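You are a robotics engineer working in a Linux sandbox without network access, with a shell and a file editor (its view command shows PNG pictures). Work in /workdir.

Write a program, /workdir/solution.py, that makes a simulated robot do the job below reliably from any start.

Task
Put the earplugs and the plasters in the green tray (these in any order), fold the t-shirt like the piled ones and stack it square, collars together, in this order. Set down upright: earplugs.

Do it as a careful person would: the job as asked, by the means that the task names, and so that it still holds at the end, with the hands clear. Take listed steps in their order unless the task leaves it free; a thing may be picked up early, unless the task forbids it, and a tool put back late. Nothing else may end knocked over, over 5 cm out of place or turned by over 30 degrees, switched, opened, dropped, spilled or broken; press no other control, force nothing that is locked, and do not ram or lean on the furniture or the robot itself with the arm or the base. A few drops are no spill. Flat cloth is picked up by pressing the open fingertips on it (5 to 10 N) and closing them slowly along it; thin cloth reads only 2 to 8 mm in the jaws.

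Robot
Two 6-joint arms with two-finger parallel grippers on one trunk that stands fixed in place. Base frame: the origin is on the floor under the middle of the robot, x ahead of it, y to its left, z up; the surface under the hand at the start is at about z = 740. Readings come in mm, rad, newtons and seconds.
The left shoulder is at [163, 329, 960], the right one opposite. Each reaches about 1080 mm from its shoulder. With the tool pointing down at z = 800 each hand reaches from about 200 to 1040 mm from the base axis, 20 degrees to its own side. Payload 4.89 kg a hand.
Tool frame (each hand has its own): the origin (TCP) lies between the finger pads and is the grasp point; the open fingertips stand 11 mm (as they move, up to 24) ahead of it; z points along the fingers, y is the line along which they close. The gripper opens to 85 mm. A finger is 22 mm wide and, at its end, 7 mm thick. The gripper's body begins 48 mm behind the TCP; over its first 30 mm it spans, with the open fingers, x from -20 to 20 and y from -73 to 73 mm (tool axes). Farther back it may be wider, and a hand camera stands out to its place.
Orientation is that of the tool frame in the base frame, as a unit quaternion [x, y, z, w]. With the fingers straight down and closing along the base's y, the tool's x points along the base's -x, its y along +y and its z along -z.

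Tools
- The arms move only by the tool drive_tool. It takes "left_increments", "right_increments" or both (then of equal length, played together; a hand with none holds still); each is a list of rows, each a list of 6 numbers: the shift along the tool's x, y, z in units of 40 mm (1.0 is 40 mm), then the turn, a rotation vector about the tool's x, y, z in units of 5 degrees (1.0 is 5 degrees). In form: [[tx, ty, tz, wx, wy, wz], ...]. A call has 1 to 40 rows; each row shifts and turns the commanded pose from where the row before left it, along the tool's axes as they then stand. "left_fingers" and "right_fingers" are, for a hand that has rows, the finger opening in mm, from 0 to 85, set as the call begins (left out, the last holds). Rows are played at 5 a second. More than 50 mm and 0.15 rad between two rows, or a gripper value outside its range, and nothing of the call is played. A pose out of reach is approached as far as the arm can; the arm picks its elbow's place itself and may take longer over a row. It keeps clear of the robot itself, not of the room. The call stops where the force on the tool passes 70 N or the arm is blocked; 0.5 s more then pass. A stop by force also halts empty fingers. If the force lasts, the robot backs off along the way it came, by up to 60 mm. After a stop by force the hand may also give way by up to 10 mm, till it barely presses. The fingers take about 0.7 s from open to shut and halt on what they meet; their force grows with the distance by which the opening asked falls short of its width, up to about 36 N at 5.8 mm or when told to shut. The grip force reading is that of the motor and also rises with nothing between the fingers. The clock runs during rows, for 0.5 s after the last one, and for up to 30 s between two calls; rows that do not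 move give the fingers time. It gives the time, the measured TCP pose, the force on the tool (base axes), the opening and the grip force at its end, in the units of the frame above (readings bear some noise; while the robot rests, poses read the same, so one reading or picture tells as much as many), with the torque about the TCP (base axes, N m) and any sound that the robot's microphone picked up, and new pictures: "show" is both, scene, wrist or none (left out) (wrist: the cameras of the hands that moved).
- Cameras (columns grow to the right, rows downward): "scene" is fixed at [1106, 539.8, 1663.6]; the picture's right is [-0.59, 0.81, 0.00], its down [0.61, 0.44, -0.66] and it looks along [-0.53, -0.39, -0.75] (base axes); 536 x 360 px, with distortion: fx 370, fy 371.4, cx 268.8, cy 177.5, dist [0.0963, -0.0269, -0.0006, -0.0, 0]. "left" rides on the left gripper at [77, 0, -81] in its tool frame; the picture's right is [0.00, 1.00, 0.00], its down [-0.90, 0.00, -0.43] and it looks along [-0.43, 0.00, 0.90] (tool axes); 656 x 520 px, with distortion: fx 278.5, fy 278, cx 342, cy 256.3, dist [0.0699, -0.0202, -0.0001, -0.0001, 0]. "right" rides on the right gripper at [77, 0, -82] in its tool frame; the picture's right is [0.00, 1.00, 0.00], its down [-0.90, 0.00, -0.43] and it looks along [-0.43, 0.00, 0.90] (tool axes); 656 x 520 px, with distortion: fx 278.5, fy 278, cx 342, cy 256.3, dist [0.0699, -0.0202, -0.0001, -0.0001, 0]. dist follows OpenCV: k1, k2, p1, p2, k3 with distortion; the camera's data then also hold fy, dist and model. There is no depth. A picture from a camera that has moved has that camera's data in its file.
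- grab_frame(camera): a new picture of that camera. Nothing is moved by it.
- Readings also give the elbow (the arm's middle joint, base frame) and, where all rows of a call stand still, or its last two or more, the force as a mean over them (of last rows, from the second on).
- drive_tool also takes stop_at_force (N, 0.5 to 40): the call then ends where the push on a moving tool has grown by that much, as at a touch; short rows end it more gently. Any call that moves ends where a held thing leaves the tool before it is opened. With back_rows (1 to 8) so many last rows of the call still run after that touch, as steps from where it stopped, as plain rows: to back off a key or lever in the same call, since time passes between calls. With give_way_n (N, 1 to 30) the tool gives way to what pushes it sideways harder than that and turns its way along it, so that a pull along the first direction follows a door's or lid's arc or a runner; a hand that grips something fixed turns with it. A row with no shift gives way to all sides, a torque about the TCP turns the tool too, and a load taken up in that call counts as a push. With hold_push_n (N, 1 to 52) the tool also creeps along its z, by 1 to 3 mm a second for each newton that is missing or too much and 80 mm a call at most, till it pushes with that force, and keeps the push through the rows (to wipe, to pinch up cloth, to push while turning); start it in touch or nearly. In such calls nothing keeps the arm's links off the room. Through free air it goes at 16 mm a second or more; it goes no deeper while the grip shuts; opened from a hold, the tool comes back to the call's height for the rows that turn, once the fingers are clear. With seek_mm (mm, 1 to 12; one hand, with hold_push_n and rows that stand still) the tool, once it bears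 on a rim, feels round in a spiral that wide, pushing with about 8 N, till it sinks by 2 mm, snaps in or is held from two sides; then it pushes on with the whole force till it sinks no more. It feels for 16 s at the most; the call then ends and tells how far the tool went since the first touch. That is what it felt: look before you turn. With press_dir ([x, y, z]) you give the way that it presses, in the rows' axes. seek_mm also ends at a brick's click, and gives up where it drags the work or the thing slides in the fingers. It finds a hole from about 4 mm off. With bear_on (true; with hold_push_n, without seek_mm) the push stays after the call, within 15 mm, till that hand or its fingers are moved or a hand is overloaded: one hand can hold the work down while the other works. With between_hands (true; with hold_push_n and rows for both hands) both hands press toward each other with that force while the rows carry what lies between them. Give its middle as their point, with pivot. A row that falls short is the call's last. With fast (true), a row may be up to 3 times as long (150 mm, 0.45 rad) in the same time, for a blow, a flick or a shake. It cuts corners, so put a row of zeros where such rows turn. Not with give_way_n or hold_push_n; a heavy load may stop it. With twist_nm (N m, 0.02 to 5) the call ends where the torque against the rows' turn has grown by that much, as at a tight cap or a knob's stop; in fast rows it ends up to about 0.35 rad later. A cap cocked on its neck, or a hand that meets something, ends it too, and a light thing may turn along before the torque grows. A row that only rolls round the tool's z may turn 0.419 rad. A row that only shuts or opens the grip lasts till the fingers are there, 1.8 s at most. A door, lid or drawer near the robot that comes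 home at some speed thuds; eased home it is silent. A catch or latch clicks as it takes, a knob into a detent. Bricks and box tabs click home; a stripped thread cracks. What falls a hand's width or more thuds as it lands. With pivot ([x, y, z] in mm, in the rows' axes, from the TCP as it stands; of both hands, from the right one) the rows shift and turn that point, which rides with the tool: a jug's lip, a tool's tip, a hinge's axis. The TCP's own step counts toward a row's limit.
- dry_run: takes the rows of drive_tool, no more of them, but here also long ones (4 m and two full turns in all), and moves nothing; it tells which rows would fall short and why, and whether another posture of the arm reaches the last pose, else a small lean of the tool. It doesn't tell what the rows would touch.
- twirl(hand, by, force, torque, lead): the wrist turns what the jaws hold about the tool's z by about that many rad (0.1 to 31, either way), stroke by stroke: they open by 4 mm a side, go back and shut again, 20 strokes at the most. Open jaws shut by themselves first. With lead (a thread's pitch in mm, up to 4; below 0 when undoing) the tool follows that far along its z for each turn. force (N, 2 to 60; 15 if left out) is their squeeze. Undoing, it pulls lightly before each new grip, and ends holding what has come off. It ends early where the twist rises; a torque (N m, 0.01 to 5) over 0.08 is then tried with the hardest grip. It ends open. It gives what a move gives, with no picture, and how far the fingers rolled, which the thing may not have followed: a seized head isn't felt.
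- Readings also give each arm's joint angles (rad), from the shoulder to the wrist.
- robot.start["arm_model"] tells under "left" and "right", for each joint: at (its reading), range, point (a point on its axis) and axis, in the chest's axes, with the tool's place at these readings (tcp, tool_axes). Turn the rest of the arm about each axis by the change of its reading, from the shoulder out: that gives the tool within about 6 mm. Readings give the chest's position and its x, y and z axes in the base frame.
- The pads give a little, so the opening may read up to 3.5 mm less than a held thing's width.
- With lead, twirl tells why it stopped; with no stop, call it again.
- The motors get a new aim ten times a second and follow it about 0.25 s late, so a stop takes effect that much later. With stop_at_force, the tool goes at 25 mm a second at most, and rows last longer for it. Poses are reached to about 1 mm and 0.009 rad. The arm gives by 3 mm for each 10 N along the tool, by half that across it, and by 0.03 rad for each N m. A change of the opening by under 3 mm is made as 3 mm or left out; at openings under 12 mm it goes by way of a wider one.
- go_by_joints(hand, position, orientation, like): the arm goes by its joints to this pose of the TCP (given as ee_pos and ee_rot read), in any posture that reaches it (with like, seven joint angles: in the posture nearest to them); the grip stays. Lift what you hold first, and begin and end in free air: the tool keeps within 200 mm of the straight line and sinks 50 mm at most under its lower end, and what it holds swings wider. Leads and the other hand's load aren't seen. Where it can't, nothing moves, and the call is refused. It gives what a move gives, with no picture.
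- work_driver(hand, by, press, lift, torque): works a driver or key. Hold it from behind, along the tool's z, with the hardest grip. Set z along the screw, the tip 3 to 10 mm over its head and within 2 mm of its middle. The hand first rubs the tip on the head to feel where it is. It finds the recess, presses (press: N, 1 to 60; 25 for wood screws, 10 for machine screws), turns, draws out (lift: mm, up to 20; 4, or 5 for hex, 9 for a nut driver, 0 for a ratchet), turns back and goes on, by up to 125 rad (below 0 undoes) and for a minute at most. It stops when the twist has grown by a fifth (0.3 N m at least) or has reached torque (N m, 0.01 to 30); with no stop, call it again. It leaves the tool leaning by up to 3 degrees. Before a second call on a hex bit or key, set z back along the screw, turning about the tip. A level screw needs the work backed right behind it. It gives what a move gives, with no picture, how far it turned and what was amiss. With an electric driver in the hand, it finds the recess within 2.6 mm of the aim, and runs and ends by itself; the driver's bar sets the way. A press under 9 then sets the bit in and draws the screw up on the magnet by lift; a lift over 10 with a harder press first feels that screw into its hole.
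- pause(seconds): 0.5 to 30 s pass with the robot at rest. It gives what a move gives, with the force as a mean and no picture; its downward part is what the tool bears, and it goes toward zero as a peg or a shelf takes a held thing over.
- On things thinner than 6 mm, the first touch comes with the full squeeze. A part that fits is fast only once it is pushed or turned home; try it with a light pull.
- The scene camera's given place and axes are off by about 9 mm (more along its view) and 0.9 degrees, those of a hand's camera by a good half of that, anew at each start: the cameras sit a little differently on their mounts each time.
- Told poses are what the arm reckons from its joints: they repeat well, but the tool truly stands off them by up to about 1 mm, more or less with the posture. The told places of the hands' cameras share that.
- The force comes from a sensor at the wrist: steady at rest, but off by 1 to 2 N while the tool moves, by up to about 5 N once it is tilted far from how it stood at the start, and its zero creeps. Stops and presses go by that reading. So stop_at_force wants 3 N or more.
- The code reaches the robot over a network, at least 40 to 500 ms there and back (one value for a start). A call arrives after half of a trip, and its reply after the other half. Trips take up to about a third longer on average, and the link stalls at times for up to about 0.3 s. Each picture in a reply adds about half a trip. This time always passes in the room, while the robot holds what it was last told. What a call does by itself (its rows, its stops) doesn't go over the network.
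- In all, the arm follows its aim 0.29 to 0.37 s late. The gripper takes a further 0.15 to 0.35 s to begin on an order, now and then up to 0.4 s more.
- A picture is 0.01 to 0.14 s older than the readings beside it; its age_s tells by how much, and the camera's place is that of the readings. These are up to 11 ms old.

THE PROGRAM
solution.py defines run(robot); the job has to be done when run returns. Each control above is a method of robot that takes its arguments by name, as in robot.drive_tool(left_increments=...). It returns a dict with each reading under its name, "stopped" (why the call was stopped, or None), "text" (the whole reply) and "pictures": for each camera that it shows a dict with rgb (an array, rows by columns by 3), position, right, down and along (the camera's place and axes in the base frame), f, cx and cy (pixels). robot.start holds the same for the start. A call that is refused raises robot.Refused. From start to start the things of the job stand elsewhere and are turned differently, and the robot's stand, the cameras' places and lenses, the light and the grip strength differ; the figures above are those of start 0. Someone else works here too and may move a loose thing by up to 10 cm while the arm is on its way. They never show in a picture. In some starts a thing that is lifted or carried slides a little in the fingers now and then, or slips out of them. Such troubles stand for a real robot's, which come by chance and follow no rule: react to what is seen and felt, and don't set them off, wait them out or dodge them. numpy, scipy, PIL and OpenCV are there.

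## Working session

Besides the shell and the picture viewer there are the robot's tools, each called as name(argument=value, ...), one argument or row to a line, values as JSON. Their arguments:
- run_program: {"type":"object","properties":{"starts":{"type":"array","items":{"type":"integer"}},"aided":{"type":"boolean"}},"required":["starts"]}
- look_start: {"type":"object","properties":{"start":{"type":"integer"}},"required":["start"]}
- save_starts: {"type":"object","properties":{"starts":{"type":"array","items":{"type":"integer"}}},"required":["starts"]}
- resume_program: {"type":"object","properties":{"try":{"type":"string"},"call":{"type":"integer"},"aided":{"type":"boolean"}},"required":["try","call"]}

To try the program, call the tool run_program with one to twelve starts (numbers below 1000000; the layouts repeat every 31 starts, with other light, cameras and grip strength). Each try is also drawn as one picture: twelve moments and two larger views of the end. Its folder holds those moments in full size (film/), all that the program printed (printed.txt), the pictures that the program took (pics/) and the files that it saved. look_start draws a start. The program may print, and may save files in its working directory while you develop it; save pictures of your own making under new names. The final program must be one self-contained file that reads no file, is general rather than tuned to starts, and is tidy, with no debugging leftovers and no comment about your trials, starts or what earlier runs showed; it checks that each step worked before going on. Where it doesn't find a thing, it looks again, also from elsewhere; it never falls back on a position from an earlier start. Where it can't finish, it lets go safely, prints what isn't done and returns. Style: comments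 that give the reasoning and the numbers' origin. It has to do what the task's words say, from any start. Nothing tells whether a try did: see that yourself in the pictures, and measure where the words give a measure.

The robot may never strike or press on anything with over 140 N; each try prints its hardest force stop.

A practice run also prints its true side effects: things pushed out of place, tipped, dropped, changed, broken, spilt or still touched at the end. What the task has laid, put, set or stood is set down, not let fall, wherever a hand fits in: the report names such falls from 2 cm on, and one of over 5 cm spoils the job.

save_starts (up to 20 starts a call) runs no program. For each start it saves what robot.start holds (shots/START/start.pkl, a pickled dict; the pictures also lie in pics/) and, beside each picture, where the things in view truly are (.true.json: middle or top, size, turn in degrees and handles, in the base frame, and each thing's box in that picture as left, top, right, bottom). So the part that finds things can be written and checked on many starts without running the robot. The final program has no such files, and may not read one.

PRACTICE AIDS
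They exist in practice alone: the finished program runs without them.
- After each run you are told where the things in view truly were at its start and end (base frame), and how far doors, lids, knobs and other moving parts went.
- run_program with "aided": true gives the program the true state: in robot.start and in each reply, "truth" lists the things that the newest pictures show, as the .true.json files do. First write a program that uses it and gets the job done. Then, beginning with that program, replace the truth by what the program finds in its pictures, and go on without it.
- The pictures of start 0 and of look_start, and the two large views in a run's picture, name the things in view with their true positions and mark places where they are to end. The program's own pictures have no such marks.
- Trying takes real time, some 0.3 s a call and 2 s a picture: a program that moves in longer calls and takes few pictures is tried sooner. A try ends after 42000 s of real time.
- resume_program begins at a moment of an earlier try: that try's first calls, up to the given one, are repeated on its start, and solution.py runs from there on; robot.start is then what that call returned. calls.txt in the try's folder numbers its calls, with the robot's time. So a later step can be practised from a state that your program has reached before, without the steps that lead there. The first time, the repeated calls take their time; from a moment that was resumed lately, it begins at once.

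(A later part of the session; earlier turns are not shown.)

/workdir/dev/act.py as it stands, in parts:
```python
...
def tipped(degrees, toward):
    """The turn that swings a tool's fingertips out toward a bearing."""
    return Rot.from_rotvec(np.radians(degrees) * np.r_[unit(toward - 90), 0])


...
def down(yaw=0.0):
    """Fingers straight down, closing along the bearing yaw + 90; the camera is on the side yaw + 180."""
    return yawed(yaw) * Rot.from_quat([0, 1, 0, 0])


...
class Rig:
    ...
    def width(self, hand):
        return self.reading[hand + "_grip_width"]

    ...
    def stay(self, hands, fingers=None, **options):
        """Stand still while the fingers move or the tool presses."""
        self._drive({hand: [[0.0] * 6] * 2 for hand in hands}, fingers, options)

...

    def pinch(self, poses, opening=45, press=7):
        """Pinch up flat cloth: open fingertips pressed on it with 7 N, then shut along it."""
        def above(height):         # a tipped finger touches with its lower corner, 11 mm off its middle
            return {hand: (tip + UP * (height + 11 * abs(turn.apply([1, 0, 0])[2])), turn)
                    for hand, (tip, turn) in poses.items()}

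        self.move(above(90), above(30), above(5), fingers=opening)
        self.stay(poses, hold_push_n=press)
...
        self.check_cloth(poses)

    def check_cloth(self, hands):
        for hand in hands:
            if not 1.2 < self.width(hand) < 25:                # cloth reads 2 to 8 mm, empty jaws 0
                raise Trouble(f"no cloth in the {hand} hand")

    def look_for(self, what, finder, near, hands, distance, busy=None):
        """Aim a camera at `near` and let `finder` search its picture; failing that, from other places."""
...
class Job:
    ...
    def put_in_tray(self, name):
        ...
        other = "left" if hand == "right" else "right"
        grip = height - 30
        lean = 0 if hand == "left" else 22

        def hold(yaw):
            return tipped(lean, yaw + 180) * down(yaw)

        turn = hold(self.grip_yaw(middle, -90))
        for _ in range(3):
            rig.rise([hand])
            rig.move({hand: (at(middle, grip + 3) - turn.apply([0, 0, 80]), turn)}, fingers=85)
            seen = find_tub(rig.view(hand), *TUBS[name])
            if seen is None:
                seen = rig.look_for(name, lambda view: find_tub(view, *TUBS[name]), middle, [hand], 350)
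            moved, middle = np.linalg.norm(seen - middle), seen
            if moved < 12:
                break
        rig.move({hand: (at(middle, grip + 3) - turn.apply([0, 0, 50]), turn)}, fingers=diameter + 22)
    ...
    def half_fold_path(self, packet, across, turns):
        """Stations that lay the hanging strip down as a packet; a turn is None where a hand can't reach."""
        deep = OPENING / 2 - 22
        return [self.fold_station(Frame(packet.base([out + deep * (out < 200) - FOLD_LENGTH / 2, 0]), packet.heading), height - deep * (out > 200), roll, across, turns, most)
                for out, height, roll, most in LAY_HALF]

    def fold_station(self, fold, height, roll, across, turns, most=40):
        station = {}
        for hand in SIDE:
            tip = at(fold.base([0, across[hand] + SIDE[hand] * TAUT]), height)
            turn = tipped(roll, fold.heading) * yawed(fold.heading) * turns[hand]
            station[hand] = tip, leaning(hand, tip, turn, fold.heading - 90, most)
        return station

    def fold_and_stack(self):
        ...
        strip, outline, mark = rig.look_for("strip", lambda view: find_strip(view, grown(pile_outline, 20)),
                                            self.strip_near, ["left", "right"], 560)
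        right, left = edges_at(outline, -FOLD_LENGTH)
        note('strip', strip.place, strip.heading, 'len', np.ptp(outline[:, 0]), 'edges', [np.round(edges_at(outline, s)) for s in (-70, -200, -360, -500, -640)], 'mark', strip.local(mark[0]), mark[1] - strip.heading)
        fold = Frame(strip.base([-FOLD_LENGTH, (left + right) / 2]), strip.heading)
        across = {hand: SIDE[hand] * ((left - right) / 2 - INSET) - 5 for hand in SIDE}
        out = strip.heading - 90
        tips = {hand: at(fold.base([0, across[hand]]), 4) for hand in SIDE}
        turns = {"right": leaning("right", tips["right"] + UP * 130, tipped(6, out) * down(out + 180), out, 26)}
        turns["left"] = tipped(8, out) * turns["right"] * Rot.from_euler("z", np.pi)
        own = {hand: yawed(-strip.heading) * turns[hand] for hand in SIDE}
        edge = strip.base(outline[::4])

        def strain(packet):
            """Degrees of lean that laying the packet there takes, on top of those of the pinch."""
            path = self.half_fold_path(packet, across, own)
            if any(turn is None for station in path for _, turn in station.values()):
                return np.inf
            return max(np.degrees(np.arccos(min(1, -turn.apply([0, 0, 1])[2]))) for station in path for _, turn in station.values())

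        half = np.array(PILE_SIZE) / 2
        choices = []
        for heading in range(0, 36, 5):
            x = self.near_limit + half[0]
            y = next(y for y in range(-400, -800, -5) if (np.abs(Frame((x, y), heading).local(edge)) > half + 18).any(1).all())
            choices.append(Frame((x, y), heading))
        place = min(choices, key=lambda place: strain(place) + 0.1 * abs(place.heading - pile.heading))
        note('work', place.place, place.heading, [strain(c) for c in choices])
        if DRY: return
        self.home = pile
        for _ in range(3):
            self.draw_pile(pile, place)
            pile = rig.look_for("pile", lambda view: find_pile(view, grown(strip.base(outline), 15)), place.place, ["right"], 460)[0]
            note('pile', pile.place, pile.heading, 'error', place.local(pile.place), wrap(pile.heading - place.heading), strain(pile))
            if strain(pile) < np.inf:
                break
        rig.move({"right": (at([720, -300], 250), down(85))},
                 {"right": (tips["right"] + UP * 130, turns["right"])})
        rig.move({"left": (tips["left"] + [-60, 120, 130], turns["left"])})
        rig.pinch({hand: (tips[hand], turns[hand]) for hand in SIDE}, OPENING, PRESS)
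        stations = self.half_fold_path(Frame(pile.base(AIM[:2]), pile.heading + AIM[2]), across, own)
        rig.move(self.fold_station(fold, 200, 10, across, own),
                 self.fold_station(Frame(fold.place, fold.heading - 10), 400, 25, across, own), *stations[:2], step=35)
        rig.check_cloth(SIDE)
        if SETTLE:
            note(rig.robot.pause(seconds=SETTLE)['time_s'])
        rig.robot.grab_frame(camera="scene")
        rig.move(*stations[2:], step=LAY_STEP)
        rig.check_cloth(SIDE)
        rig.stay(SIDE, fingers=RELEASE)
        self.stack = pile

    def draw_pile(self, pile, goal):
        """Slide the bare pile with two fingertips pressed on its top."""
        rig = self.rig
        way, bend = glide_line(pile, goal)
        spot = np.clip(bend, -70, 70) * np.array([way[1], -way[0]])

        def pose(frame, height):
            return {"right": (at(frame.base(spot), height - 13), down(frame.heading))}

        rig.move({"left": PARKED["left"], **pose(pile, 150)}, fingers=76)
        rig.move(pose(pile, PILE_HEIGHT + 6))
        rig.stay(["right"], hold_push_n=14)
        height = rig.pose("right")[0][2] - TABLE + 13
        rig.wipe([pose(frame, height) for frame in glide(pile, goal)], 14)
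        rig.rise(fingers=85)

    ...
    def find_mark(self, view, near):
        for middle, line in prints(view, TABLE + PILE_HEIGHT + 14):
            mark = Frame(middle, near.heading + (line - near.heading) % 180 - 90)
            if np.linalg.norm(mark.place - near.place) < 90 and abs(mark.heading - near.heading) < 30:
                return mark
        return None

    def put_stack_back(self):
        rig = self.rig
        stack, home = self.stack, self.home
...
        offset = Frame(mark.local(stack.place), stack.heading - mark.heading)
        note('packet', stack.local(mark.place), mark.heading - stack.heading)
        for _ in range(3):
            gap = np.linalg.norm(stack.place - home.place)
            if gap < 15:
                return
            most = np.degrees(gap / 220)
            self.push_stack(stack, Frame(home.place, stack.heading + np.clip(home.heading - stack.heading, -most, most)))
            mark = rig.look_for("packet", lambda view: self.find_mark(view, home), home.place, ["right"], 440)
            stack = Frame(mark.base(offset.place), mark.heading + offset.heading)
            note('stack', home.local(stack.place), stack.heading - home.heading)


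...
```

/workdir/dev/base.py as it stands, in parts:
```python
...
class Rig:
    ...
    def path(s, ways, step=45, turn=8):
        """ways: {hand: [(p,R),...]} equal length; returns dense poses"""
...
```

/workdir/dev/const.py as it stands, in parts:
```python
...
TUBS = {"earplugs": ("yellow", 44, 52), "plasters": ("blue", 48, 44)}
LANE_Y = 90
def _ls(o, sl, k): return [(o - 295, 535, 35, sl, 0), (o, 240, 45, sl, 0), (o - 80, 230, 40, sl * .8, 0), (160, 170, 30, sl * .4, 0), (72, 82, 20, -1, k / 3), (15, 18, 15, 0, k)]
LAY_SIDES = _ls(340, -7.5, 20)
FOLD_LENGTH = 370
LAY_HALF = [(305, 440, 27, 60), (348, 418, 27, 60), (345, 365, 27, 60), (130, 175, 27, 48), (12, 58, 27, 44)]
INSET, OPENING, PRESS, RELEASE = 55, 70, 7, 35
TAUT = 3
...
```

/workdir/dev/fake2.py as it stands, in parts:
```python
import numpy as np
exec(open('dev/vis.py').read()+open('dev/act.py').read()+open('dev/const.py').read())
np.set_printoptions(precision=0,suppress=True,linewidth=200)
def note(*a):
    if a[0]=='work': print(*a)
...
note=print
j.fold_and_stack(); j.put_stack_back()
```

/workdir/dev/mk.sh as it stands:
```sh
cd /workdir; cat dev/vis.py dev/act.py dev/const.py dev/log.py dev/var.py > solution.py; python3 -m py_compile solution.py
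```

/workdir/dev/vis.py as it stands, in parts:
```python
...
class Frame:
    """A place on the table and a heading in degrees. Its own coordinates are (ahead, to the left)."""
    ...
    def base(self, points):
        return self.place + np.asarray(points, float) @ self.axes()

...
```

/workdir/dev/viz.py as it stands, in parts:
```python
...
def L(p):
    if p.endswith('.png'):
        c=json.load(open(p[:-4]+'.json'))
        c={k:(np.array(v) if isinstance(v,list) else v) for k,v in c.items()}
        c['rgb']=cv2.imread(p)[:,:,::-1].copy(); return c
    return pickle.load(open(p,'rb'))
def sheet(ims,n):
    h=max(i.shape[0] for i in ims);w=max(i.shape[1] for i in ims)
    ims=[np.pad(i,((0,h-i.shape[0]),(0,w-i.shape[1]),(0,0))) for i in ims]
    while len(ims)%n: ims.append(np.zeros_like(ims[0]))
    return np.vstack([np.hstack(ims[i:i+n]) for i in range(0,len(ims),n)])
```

run_program(
  starts=[66,78,63,67,68,64,75],
  aided=true,
)

```text
start 66: the program ran to its end; ended at 143 s after 62 calls; force stops 0; side effects: wj pile was pushed out of place; wj tee is still touched; picture: runs/015_start66/film.png
truly, at the start (base frame, mm): earplugs middle [723.0, 398.0, 766.0], turned -102.0 degrees; green tray top [548.0, 410.0, 744.0], turned -90.0 degrees; plasters middle [672.0, -244.0, 762.0], turned -67.0 degrees; orange t-shirt middle [757.0, 71.0, 750.0], its own corners (two of the hem, then the upper outer ends) [[500.0, 256.0, 742.0], [524.0, -218.0, 750.0], [897.0, -243.0, 743.0], [821.0, 438.0, 766.0]], the middle of its top edge [985.0, 114.0, 742.0], 70% lying open; green tray middle [548.0, 410.0, 755.0], turned -90.0 degrees
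truly, at the end (base frame, mm): earplugs middle [548.0, 443.0, 770.0], turned -132.0 degrees; green tray top [548.0, 410.0, 744.0], turned -90.0 degrees; plasters middle [549.0, 379.0, 766.0], turned -68.0 degrees; orange t-shirt middle [644.0, -462.0, 801.0], its own corners (two of the hem, then the upper outer ends) [[686.0, -301.0, 771.0], [777.0, -531.0, 791.0], [717.0, -455.0, 793.0], [731.0, -327.0, 781.0]], the middle of its top edge [744.0, -455.0, 781.0], 29% lying open; folded orange t-shirt middle [613.0, -477.0, 769.0], turned -72.0 degrees; folded orange t-shirt middle [618.0, -485.0, 749.0], turned -75.0 degrees
FAILED Trouble('the left hand stopped short of [ 440. -449.  798.]')

start 78: the program ran to its end; ended at 146 s after 62 calls; force stops 0; side effects: wj pile was pushed out of place; wj tee is still touched; picture: runs/015_start78/film.png
truly, at the start (base frame, mm): earplugs middle [730.0, 231.0, 766.0], turned -102.0 degrees; green tray top [548.0, 210.0, 744.0], turned -90.0 degrees; plasters middle [651.0, -438.0, 762.0], turned -94.0 degrees; orange t-shirt middle [757.0, -129.0, 750.0], its own corners (two of the hem, then the upper outer ends) [[500.0, 56.0, 742.0], [524.0, -418.0, 750.0], [897.0, -443.0, 743.0], [821.0, 238.0, 766.0]], the middle of its top edge [985.0, -86.0, 742.0], 70% lying open; green tray middle [548.0, 210.0, 755.0], turned -90.0 degrees; folded orange t-shirt middle [717.0, -645.0, 769.0], turned -96.0 degrees; folded orange t-shirt middle [721.0, -659.0, 749.0], turned -98.0 degrees
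truly, at the end (base frame, mm): earplugs middle [547.0, 246.0, 770.0], turned -132.0 degrees; green tray top [548.0, 210.0, 744.0], turned -90.0 degrees; plasters middle [547.0, 175.0, 766.0], turned -94.0 degrees; orange t-shirt middle [652.0, -464.0, 803.0], its own corners (two of the hem, then the upper outer ends) [[714.0, -371.0, 790.0], [730.0, -544.0, 781.0], [779.0, -498.0, 780.0], [686.0, -393.0, 796.0]], the middle of its top edge [775.0, -416.0, 782.0], 27% lying open; folded orange t-shirt middle [621.0, -482.0, 769.0], turned -65.0 degrees; folded orange t-shirt middle [625.0, -497.0, 749.0], turned -68.0 degrees
FAILED Trouble('the left hand stopped short of [ 447. -481.  798.]')

start 63: the program ran to its end; ended at 162 s after 62 calls; force stops 0; side effects: wj pile was pushed out of place; wj tee is still touched; picture: runs/015_start63/film.png
truly, at the start (base frame, mm): earplugs middle [705.0, 324.0, 766.0], turned -100.0 degrees; green tray top [548.0, 310.0, 744.0], turned -90.0 degrees; plasters middle [674.0, -347.0, 762.0], turned -101.0 degrees; orange t-shirt middle [757.0, -29.0, 750.0], its own corners (two of the hem, then the upper outer ends) [[500.0, 156.0, 742.0], [524.0, -318.0, 750.0], [897.0, -343.0, 743.0], [821.0, 338.0, 766.0]], the middle of its top edge [985.0, 14.0, 742.0], 70% lying open; green tray middle [548.0, 310.0, 755.0], turned -90.0 degrees
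truly, at the end (base frame, mm): earplugs middle [548.0, 344.0, 770.0], turned -100.0 degrees; green tray top [548.0, 310.0, 744.0], turned -90.0 degrees; plasters middle [549.0, 275.0, 766.0], turned -101.0 degrees; orange t-shirt middle [660.0, -478.0, 795.0], its own corners (two of the hem, then the upper outer ends) [[688.0, -310.0, 782.0], [768.0, -602.0, 753.0], [790.0, -527.0, 780.0], [728.0, -338.0, 786.0]], the middle of its top edge [797.0, -417.0, 772.0], 32% lying open; folded orange t-shirt middle [623.0, -492.0, 769.0], turned -68.0 degrees; folded orange t-shirt middle [628.0, -504.0, 749.0], turned -71.0 degrees
FAILED Trouble('the left hand stopped short of [ 446. -456.  798.]')

start 67: the program ran to its end; ended at 168 s after 62 calls; force stops 0; side effects: wj pile was pushed out of place; wj tee is still touched; picture: runs/015_start67/film.png
truly, at the start (base frame, mm): earplugs middle [698.0, 370.0, 766.0], turned 35.0 degrees; green tray top [548.0, 260.0, 744.0], turned -90.0 degrees; plasters middle [684.0, -399.0, 762.0], turned -60.0 degrees; orange t-shirt middle [757.0, -79.0, 750.0], its own corners (two of the hem, then the upper outer ends) [[500.0, 106.0, 742.0], [524.0, -368.0, 750.0], [897.0, -393.0, 743.0], [821.0, 288.0, 766.0]], the middle of its top edge [985.0, -36.0, 742.0], 70% lying open; green tray middle [548.0, 260.0, 755.0], turned -90.0 degrees; folded orange t-shirt middle [674.0, -624.0, 769.0], turned -86.0 degrees; folded orange t-shirt middle [679.0, -627.0, 749.0], turned -88.0 degrees
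truly, at the end (base frame, mm): earplugs middle [549.0, 295.0, 770.0], turned 35.0 degrees; green tray top [548.0, 260.0, 744.0], turned -90.0 degrees; plasters middle [549.0, 226.0, 766.0], turned -59.0 degrees; orange t-shirt middle [642.0, -487.0, 797.0], its own corners (two of the hem, then the upper outer ends) [[729.0, -364.0, 791.0], [769.0, -486.0, 789.0], [713.0, -479.0, 784.0], [740.0, -463.0, 811.0]], the middle of its top edge [796.0, -440.0, 778.0], 28% lying open; folded orange t-shirt middle [621.0, -492.0, 769.0], turned -68.0 degrees; folded orange t-shirt middle [629.0, -511.0, 749.0], turned -72.0 degrees
FAILED Trouble('the left hand stopped short of [ 452. -467.  798.]')

start 68: the program ran to its end; ended at 149 s after 62 calls; force stops 0; side effects: wj pile was pushed out of place; wj tee is still touched; picture: runs/015_start68/film.png
truly, at the start (base frame, mm): earplugs middle [691.0, 436.0, 766.0], turned -1.0 degrees; green tray top [548.0, 360.0, 744.0], turned -90.0 degrees; plasters middle [738.0, -271.0, 762.0], turned -86.0 degrees; orange t-shirt middle [757.0, 21.0, 750.0], its own corners (two of the hem, then the upper outer ends) [[500.0, 206.0, 742.0], [524.0, -268.0, 750.0], [897.0, -293.0, 743.0], [821.0, 388.0, 766.0]], the middle of its top edge [985.0, 64.0, 742.0], 70% lying open; green tray middle [548.0, 360.0, 755.0], turned -90.0 degrees
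truly, at the end (base frame, mm): earplugs middle [548.0, 394.0, 770.0], turned -2.0 degrees; green tray top [548.0, 360.0, 744.0], turned -90.0 degrees; plasters middle [550.0, 326.0, 766.0], turned -131.0 degrees; orange t-shirt middle [637.0, -478.0, 804.0], its own corners (two of the hem, then the upper outer ends) [[715.0, -362.0, 784.0], [772.0, -494.0, 785.0], [723.0, -454.0, 787.0], [704.0, -439.0, 796.0]], the middle of its top edge [760.0, -434.0, 781.0], 27% lying open; folded orange t-shirt middle [617.0, -486.0, 769.0], turned -66.0 degrees; folded orange t-shirt middle [621.0, -500.0, 749.0], turned -69.0 degrees
FAILED Trouble('the left hand stopped short of [ 434. -478.  798.]')

start 64: the program ran to its end; ended at 149 s after 62 calls; force stops 0; side effects: wj pile was pushed out of place; wj tee is still touched; picture: runs/015_start64/film.png
truly, at the start (base frame, mm): earplugs middle [642.0, 412.0, 766.0], turned 82.0 degrees; green tray top [498.0, 310.0, 744.0], turned -90.0 degrees; plasters middle [718.0, -364.0, 762.0], turned -105.0 degrees; orange t-shirt middle [707.0, -29.0, 750.0], its own corners (two of the hem, then the upper outer ends) [[450.0, 156.0, 742.0], [474.0, -318.0, 750.0], [847.0, -343.0, 743.0], [771.0, 338.0, 766.0]], the middle of its top edge [935.0, 14.0, 742.0], 70% lying open; green tray middle [498.0, 310.0, 755.0], turned -90.0 degrees; folded orange t-shirt middle [621.0, -567.0, 769.0], turned -93.0 degrees
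truly, at the end (base frame, mm): earplugs middle [498.0, 345.0, 770.0], turned 81.0 degrees; green tray top [498.0, 310.0, 744.0], turned -90.0 degrees; plasters middle [499.0, 274.0, 766.0], turned -89.0 degrees; orange t-shirt middle [608.0, -466.0, 808.0], its own corners (two of the hem, then the upper outer ends) [[691.0, -362.0, 783.0], [711.0, -497.0, 783.0], [690.0, -449.0, 787.0], [692.0, -423.0, 797.0]], the middle of its top edge [760.0, -419.0, 743.0], 26% lying open; folded orange t-shirt middle [565.0, -480.0, 769.0], turned -72.0 degrees; folded orange t-shirt middle [570.0, -488.0, 749.0], turned -74.0 degrees
FAILED Trouble('stopped in row 17 (left hand): the arm was blocked (arm near the other arm); the commanded pose is now the measured one')

start 75: the program ran to its end; ended at 175 s after 74 calls; force stops 0; side effects: wj pile was pushed out of place; picture: runs/015_start75/film.png
truly, at the start (base frame, mm): earplugs middle [752.0, 236.0, 766.0], turned 102.0 degrees; green tray top [598.0, 210.0, 744.0], turned -90.0 degrees; plasters middle [718.0, -451.0, 762.0], turned -99.0 degrees; orange t-shirt middle [807.0, -129.0, 750.0], its own corners (two of the hem, then the upper outer ends) [[550.0, 56.0, 742.0], [574.0, -418.0, 750.0], [947.0, -443.0, 743.0], [871.0, 238.0, 766.0]], the middle of its top edge [1035.0, -86.0, 742.0], 70% lying open; green tray middle [598.0, 210.0, 755.0], turned -90.0 degrees
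truly, at the end (base frame, mm): earplugs middle [599.0, 244.0, 770.0], turned 101.0 degrees; green tray top [598.0, 210.0, 744.0], turned -90.0 degrees; plasters middle [598.0, 175.0, 766.0], turned -99.0 degrees; orange t-shirt middle [696.0, -463.0, 795.0], its own corners (two of the hem, then the upper outer ends) [[742.0, -314.0, 760.0], [836.0, -587.0, 773.0], [818.0, -512.0, 789.0], [795.0, -361.0, 780.0]], the middle of its top edge [841.0, -376.0, 778.0], 31% lying open
FAILED Trouble("packet can't be seen")
```

```bash
cd /workdir; python3 dev/pk2.py 015; cat > dev/sum.sh <<'E'
for d in runs/$1_*; do echo "== $d $(head -1 $d/log.txt | cut -c12-150)"; sed -n '/>> strip/,$p' $d/log.txt | grep ">> [sp][ta]\|>> pile\|fold_and_stack:[ms].*|l.*|r\|Trouble:\|Error" | sed -E 's/array//g; s/.*fold_and_stack:.*\|l.* (w[0-9.]+) \|r.* (w[0-9.]+).*/\1\2/' | cut -c1-170 | tr '\n' ' '; echo; done
E
sh dev/sum.sh 015
```

```text
== runs/015_start63 {'INSET': 42, 'OPENING': 80}
>> strip [812.6 422.8] 82.3 len 688.8 edges [([-135.,  145.]), ([-139.,  138.]), ([-146.,  139.]), ([-141.,  140.]), ([-135.,  142.])] mark [-171.9    2.5] 90.4 >> pile [ 626.1 -490. ] 21.8 error [ 6.2 -8.4] -3.2 47.9 w80.5w80.5 w80.5w80.5 w3.7w4.8 w3.7w4.4 w3.2w4.4 <run_path>.Trouble: the left hand stopped short of [ 446. -456.  798.] 
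== runs/015_start64 {'INSET': 82}
>> strip [761.2 425.6] 82.3 len 691.7 edges [([-134.,  148.]), ([-142.,  141.]), ([-145.,  138.]), ([-144.,  141.]), ([-137.,  145.])] mark [-170.8   -0.6] 89.8 >> pile [ 569.5 -477.8] 18.4 error [ 1.4 -3.5] -1.6 49.5 w70.0w70.4 w70.0w70.4 w4.0w8.4 w3.6w6.8 w3.6w6.8 <run_path>.Trouble: stopped in row 17 (left hand): the arm was blocked (arm near the other arm); the commanded pose is now the measured one 
== runs/015_start66 {'INSET': 55}
>> strip [802.1 422.7] 82.3 len 683.4 edges [([-132.,  145.]), ([-139.,  135.]), ([-138.,  135.]), ([-138.,  137.]), ([-136.,  142.])] mark [-168.4    0.9] 90.6 >> pile [ 616.8 -476.7] 17.5 error [ 1.1 -2.2] -2.5 52.8 w70.6w69.8 w70.6w69.8 w4.0w3.6 w2.5w3.6 w2.5w3.6 <run_path>.Trouble: the left hand stopped short of [ 440. -449.  798.] 
== runs/015_start67 {'INSET': 55, 'OPENING': 85, 'PRESS': 10}
>> strip [818.3 419.2] 82.9 len 684.7 edges [([-135.,  143.]), ([-140.,  138.]), ([-141.,  139.]), ([-145.,  141.]), ([-141.,  153.])] mark [-168.4    1.9] 89.7 >> pile [ 623.6 -491.1] 20.6 error [ 2.5 -7.9] -4.4 52.9 w85.1w85.1 w85.1w85.1 w7.2w7.6 w6.5w6.8 w6.5w6.8 <run_path>.Trouble: the left hand stopped short of [ 452. -467.  798.] 
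== runs/015_start68 {'INSET': 62, 'OPENING': 55}
>> strip [805.6 423.1] 82.9 len 687.7 edges [([-139.,  147.]), ([-142.,  142.]), ([-145.,  139.]), ([-145.,  142.]), ([-140.,  148.])] mark [-170.4    1.4] 89.8 >> pile [ 619.1 -483.6] 23.4 error [ 3.1 -5.4] -1.6 51.1 w54.8w55.2 w54.8w55.2 w7.5w8.5 w6.5w6.8 w6.5w6.8 <run_path>.Trouble: the left hand stopped short of [ 434. -478.  798.] 
== runs/015_start75 {'INSET': 55, 'PRESS': 5}
>> strip [877.7 423. ] 82.0 len 690.2 edges [([-138.,  146.]), ([-141.,  138.]), ([-144.,  139.]), ([-142.,  141.]), ([-139.,  141.])] mark [-172.1    3.2] 90.2 >> pile [ 673.2 -480.8] 14.6 error [ 6.2 -3.8] -10.4 74.4 w70.3w70.3 w70.3w70.3 w3.0w2.2 w3.0w1.9 w3.0w2.2 w34.8w35.1 <run_path>.Trouble: packet can't be seen 
== runs/015_start78 {'INSET': 70}
>> strip [823.4 426.2] 82.9 len 686.9 edges [([-141.,  145.]), ([-143.,  141.]), ([-147.,  143.]), ([-145.,  142.]), ([-139.,  148.])] mark [-171.2    3.2] 89.6 >> pile [ 622.4 -479.2] 25.0 error [ 4.9 -6.9] 0.0 51.2 w70.5w69.9 w70.5w69.9 w7.2w3.9 w6.9w3.6 w6.9w3.6 <run_path>.Trouble: the left hand stopped short of [ 447. -481.  798.] Traceback (most recent call last):
  File "/workdir/dev/pk2.py", line 22, in <module>
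    cv2.imwrite('v/a.png',sheet(ims,3))
                          ~~~~~^^^^^^^
  File "/workdir/dev/viz.py", line 28, in sheet
    h=max(i.shape[0] for i in ims);w=max(i.shape[1] for i in ims)
ValueError: max() iterable argument is empty
```

View /workdir/v/a.png

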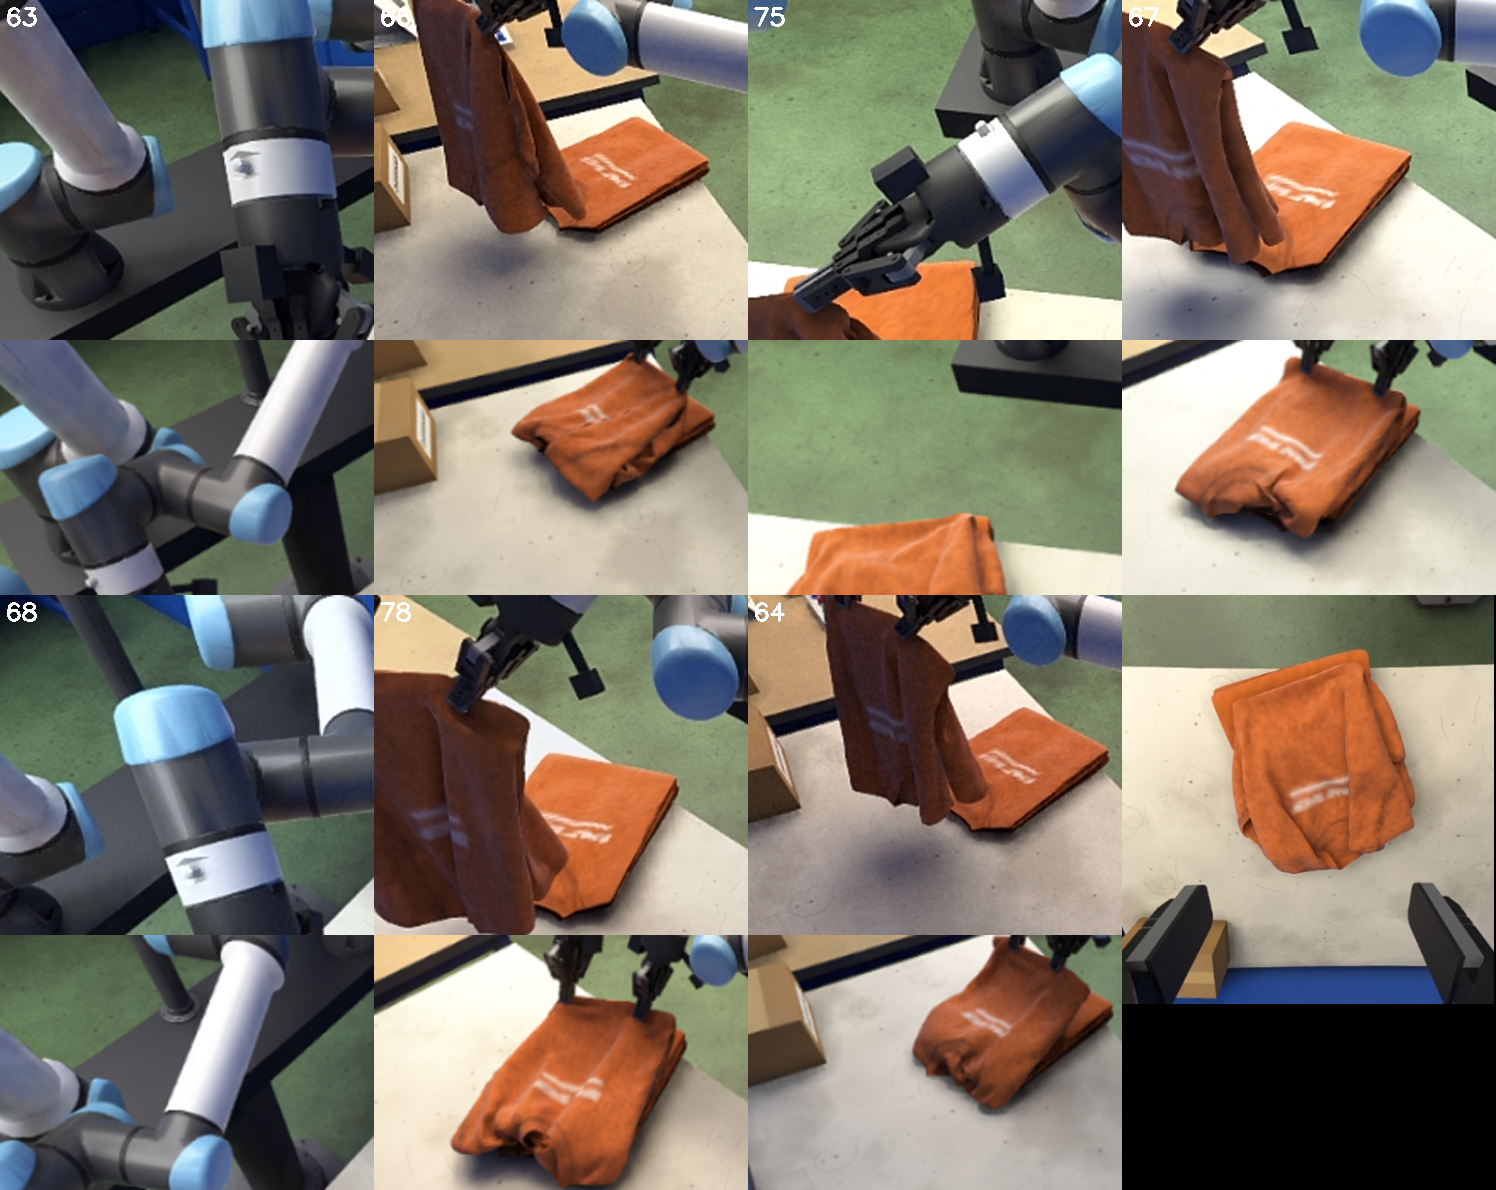

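```bash
cd /workdir; for s in 66 67 64 75; do grep "fold_and_stack:move" runs/015_start$s/log.txt | tail -2 | cut -c1-330; done; python3 - <<'E'
import cv2,glob,sys; sys.path.insert(0,'dev')
from viz import *
ims=[]
S=(63,66,75,67,68,78,64)
for s in S:
    f=sorted(glob.glob(f'runs/015_start{s}/pics/*scene*.png'))[-1]
    im=cv2.resize(cv2.imread(f)[0:200,20:240],None,fx=1.7,fy=1.7,interpolation=cv2.INTER_CUBIC)
    e=cv2.imread(sorted(glob.glob(f'runs/015_start{s}/film/*'))[-1]); e=cv2.resize(e,(536,360))
    e=cv2.resize(e[50:200,20:240],None,fx=1.7,fy=1.7,interpolation=cv2.INTER_CUBIC)
    im=np.vstack([im,e]); cv2.putText(im,str(s),(5,25),0,.8,(255,255,255),2); ims.append(im)
f=sorted(glob.glob('runs/015_start75/v*_right.pkl'))[-4]
ims.append(cv2.resize(L(f)['rgb'][0:440,130:530,::-1],None,fx=.93,fy=.93))
cv2.imwrite('v/a.png',sheet(ims,4))
E
```

```text
#60 t139 r2200 fold_and_stack:move |l [747,-353,1141] F[-1,1,-1] w2.5 |r [800,-513,1141] F[-2,2,-1] w3.6  
#61 t143 r2454 fold_and_stack:move |l [476,-436,836] F[0,1,0] w2.5 |r [521,-600,832] F[0,2,-1] w3.6  [('left hand out of reach, approached as far as the arm can', 'row 18 (row 18: the arm would meet the other arm; short by 6.0 mm and 0.0 rad)')]
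#60 t163 r2643 fold_and_stack:move |l [748,-356,1132] F[2,0,-1] w6.5 |r [810,-518,1135] F[0,1,-1] w6.8  
#61 t168 r2972 fold_and_stack:move |l [485,-456,830] F[2,0,0] w6.5 |r [535,-622,819] F[1,1,0] w6.8  [('left hand out of reach, approached as far as the arm can', 'row 18 (row 18: the arm would meet the other arm; short by 24.0 mm and 0.0 rad)'), ('right hand out of reach, approached as far as the arm can', 'row 18 (row 18: the a
#60 t145 r2342 fold_and_stack:move |l [706,-373,1141] F[0,-2,1] w3.6 |r [748,-490,1142] F[1,4,1] w6.8  
#61 t149 r2600 fold_and_stack:move |l [476,-449,880] F[0,-2,1] w3.6 |r [516,-568,877] F[1,4,1] w6.8 stopped in row 17 (left hand): the arm was blocked (arm near the other arm); the commanded [('left hand out of reach, approached as far as the arm can', 'row 17 (row 17: the arm would meet the other arm; short by 13.0 mm and 0.0 r
#62 t154 r2406 fold_and_stack:move |l [811,-360,1141] F[-2,0,-2] w3.0 |r [856,-530,1143] F[-1,1,0] w1.9  
#63 t159 r2678 fold_and_stack:move |l [498,-442,799] F[0,0,-1] w3.0 |r [541,-610,799] F[1,1,0] w2.2  
```

View /workdir/v/a.png

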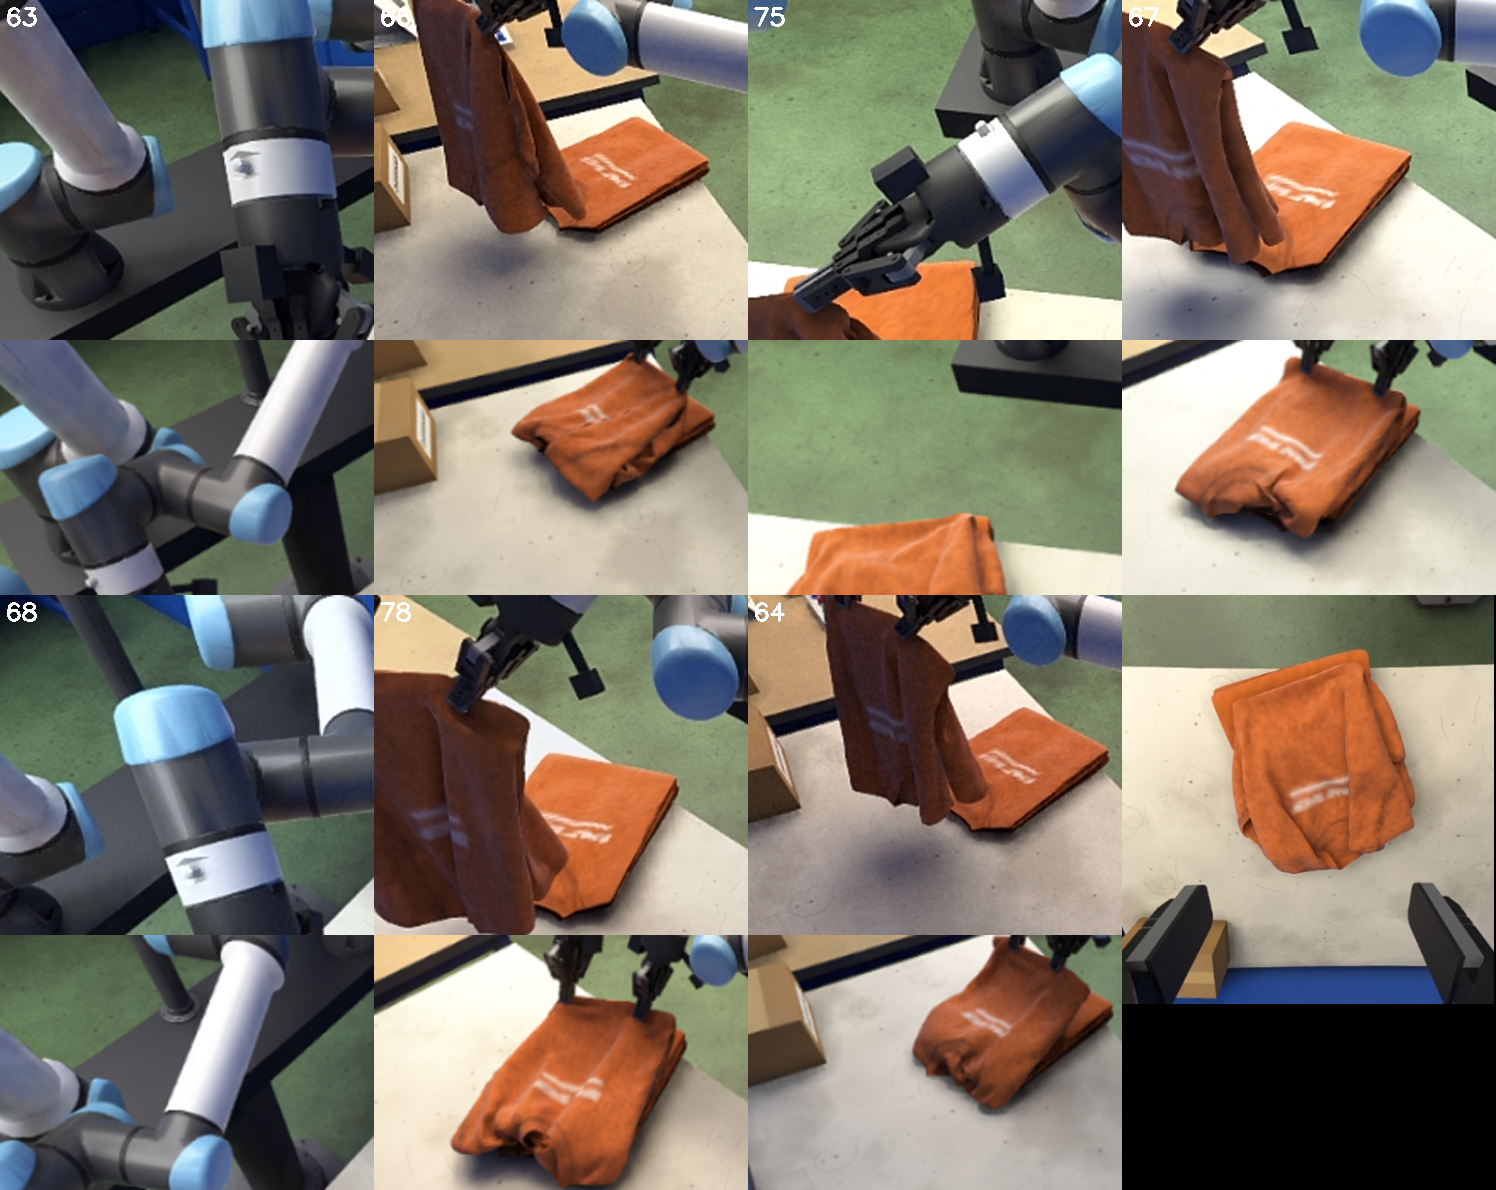

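```bash
cd /workdir; python3 - <<'E'
s=open('dev/act.py').read()
s=s.replace("x = self.near_limit + half[0]","x = max(self.near_limit + half[0], 665)")
s=s.replace("for heading in range(0, 36, 5):","for heading in (25,):")
s=s.replace('''        deep = OPENING / 2 - 22
        return [self.fold_station(Frame(packet.base([out + deep * (out < 200) - FOLD_LENGTH / 2, 0]), packet.heading), height - deep * (out > 200), roll, across, turns, most)
''','''        turns = dict(turns, right=tipped(SWING, 90) * turns["right"])
        return [self.fold_station(Frame(packet.base([out - FOLD_LENGTH / 2, 0]), packet.heading), height, roll, across, turns, most)
''')
s=s.replace("def pinch(self, poses, opening=45, press=7):","def pinch(self, poses, opening=45, press=7, least=1.2):")
s=s.replace('''        self.stay(poses, fingers=0, hold_push_n=press)
''','''        self.stay(poses, fingers=0, hold_push_n=press)
        for more in (3, 6):
            thin = [hand for hand in poses if self.width(hand) < least]
            if thin:
                self.stay(thin, fingers=opening, hold_push_n=4)
                self.stay(thin, fingers=0, hold_push_n=press + more)
''')
s=s.replace("OPENING, PRESS)","OPENING, PRESS, 5.5)")
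s=s.replace("np.clip(bend, -70, 70)","np.clip(bend * 1.7, -110, 110)")
s=s.replace("out, 26)}","out, 30)}").replace('tipped(8, out) * turns["right"]','tipped(4, out) * turns["right"]').replace("tipped(6, out) * down(out + 180), out, 30","tipped(10, out) * down(out + 180), out, 26")
s=s.replace('''        self.stack = pile
''','''        self.stack = pile
''')
s=s.replace('''        for _ in range(3):
            gap =''','''        for _ in range(PUSHES):
            gap =''')
s=s.replace('''        mark = rig.look_for("packet", lambda view: self.find_mark(view, stack), stack.place, ["right"], 440)
''','''        rig.look_for("packet", lambda view: 1, stack.place, ["right"], 440)
        note('packet')
        if not PUSHES:
            rig.look_for("packet", lambda view: 1, stack.place + [-120, 220], ["right"], 200)
            return
        mark = rig.look_for("packet", lambda view: self.find_mark(view, stack), stack.place, ["right"], 440)
''').replace("note('packet', stack.local","note('print', stack.local")
open('dev/act.py','w').write(s)
c=open('dev/const.py').read()
c=c.replace('INSET, OPENING, PRESS, RELEASE = 55, 70, 7, 35','INSET, OPENING, PRESS, RELEASE, SWING, PUSHES = 30, 50, 11, 35, 14, 0').replace('LANE_Y = 90','LANE_Y = 80').replace("_ls(340, -7.5, 20)","_ls(333, -7.5, 20)")
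c=c.replace("(130, 175, 27, 48), (12, 58, 27, 44)","(130, 175, 22, 48), (12, 58, 10, 44)")
open('dev/const.py','w').write(c)
E
cat > dev/var.py <<'E'
VARIANTS = {66: dict(INSET=22), 78: dict(INSET=30), 64: dict(INSET=38), 67: dict(INSET=30, TAUT=9),
            75: dict(INSET=30, OPENING=40, PRESS=14), 62: dict(INSET=22, SWING=30, PRESS=9)}
E
sed -i 's/j.fold_and_stack(); j.put_stack_back()/j.fold_and_stack(); j.put_stack_back()/' dev/fake2.py
python3 dev/fake2.py | sed 's/np.float64//g; s/\([0-9]\.[0-9]\)[0-9]*/\1/g' | grep -v "^r \[" | head -26; sh dev/mk.sh; grep LAY_HALF dev/const.py
```

```text
707 -129 [777. 424.] [855.  40.] work [ 665. -505.] 25.0 [(56.1)]
707 -29 [765. 424.] [843.  40.] work [ 665. -510.] 25.0 [(57.8)]
707 71 [753. 424.] [830.  40.] work [ 665. -510.] 25.0 [(57.8)]
757 -129 [827. 424.] [905.  40.] work [ 665. -500.] 25.0 [(54.6)]
757 -29 [815. 424.] [893.  40.] work [ 665. -500.] 25.0 [(54.5)]
757 71 [803. 424.] [880.  40.] work [ 665. -505.] 25.0 [(56.1)]
807 -129 [877. 424.] [955.  40.] work [ 665. -495.] 25.0 [(52.6)]
807 -29 [865. 424.] [943.  40.] work [ 665. -495.] 25.0 [(52.8)]
807 71 [853. 424.] [930.  40.] work [ 665. -495.] 25.0 [(52.9)]
strip [877. 424.] 82.5 len 690.0 edges [array([-141.,  141.]), array([-141.,  141.]), array([-141.,  141.]), array([-141.,  141.]), array([-141.,  141.])] mark [0. 0.] -82.5
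work [ 665. -495.] 25.0 [(52.6)]
l [ 480.  560. 1070.] lean 0 [('left', -36)] | r [ 881. -615.  877.] lean 0 [('right', 20)] | 
pile [ 665. -495.] 25.0 error [0. 0.] 0.0 52.6
l [664. 191. 874.] lean 34 [('left', 1)] | 
l [724.  71. 840.] lean 34 [('left', 10)] | r [944.  42. 840.] lean 30 [('right', 152)] | 
l [724.  71. 780.] lean 34 [('left', 10)] | r [944.  42. 780.] lean 30 [('right', 152)] | 
l [724.  71. 755.] lean 34 [('left', 10)] | r [944.  42. 754.] lean 30 [('right', 152)] | 
l [721.  71. 940.] lean 35 [('left', 8)] | r [947.  41. 940.] lean 31 [('right', 150)] | 
l [ 725.   90. 1140.] lean 41 [('left', -8)] | r [ 943.   21. 1140.] lean 38 [('right', 137)] | 
l [ 728. -345. 1180.] lean 51 [('left', -31)] | r [ 824. -552. 1180.] lean 31 [('right', 132)] | 
l [ 767. -327. 1158.] lean 53 [('left', -32)] | r [ 863. -534. 1158.] lean 31 [('right', 129)] | 
l [ 764. -329. 1105.] lean 47 [('left', -34)] | r [ 860. -535. 1105.] lean 31 [('right', 129)] | 
l [ 569. -419.  915.] lean 40 [('left', -22)] | r [ 665. -626.  915.] lean 27 [('right', 145)] | 
l [ 462. -469.  798.] lean 35 [('left', -10)] | r [ 559. -676.  798.] lean 19 [('right', 156)] | 
packet
LAY_HALF = [(305, 440, 27, 60), (348, 418, 27, 60), (345, 365, 27, 60), (130, 175, 22, 48), (12, 58, 10, 44)]
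```

```bash
cd /workdir; ls; ls dev runs | head -150; wc -l dev/*.py solution.py
```

```text
__pycache__
dev
pics
runs
shots
solution.py
start0
v
dev:
act.py
act_tug.py
base.py
cal0.py
cal1.py
const.py
e1.py
e2.py
e3.py
e4.py
e5.py
e6.py
e7.py
e8.py
fake.py
fake2.py
kin.py
lg.sh
log.py
mk.sh
pk.py
pk1.py
pk2.py
sheet.py
sum.sh
t1.py
t2.py
t3.py
t4.py
tab.py
tr.py
tr2.py
tr3.py
var.py
var7.py
vis.py
viz.py

runs:
003_start0
004_start29
005_start13
005_start29
006_start26
006_start29
006_start4
006_start6
006_start8
006_start9
007_start6
008_start31
008_start34
008_start35
008_start40
008_start42
008_start43
008_start44
008_start48
008_start52
008_start56
009_start31
009_start34
009_start40
009_start42
009_start43
009_start44
009_start48
009_start52
009_start55
009_start56
009_start58
009_start60
010_start31
010_start48
011_start31
011_start34
011_start40
011_start42
011_start43
011_start44
011_start48
011_start52
011_start55
011_start56
011_start58
011_start60
012_start62
012_start63
012_start64
013_start62
013_start64
013_start65
013_start66
013_start75
013_start78
014_start62
014_start63
014_start64
015_start63
015_start64
015_start66
015_start67
015_start68
015_start75
015_start78
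   430 dev/act.py
   371 dev/act_tug.py
   162 dev/base.py
    11 dev/cal0.py
    11 dev/cal1.py
    26 dev/const.py
    16 dev/e1.py
    25 dev/e2.py
    33 dev/e3.py
    99 dev/e4.py
    37 dev/e5.py
    10 dev/e6.py
    54 dev/e7.py
    20 dev/e8.py
    20 dev/fake.py
    46 dev/fake2.py
    10 dev/kin.py
    25 dev/log.py
    10 dev/pk.py
    11 dev/pk1.py
    22 dev/pk2.py
    17 dev/sheet.py
    13 dev/t1.py
    15 dev/t2.py
    12 dev/t3.py
    18 dev/t4.py
    11 dev/tab.py
    27 dev/tr.py
    11 dev/tr2.py
    12 dev/tr3.py
     2 dev/var.py
     2 dev/var7.py
   350 dev/vis.py
    31 dev/viz.py
   833 solution.py
  2803 total
```

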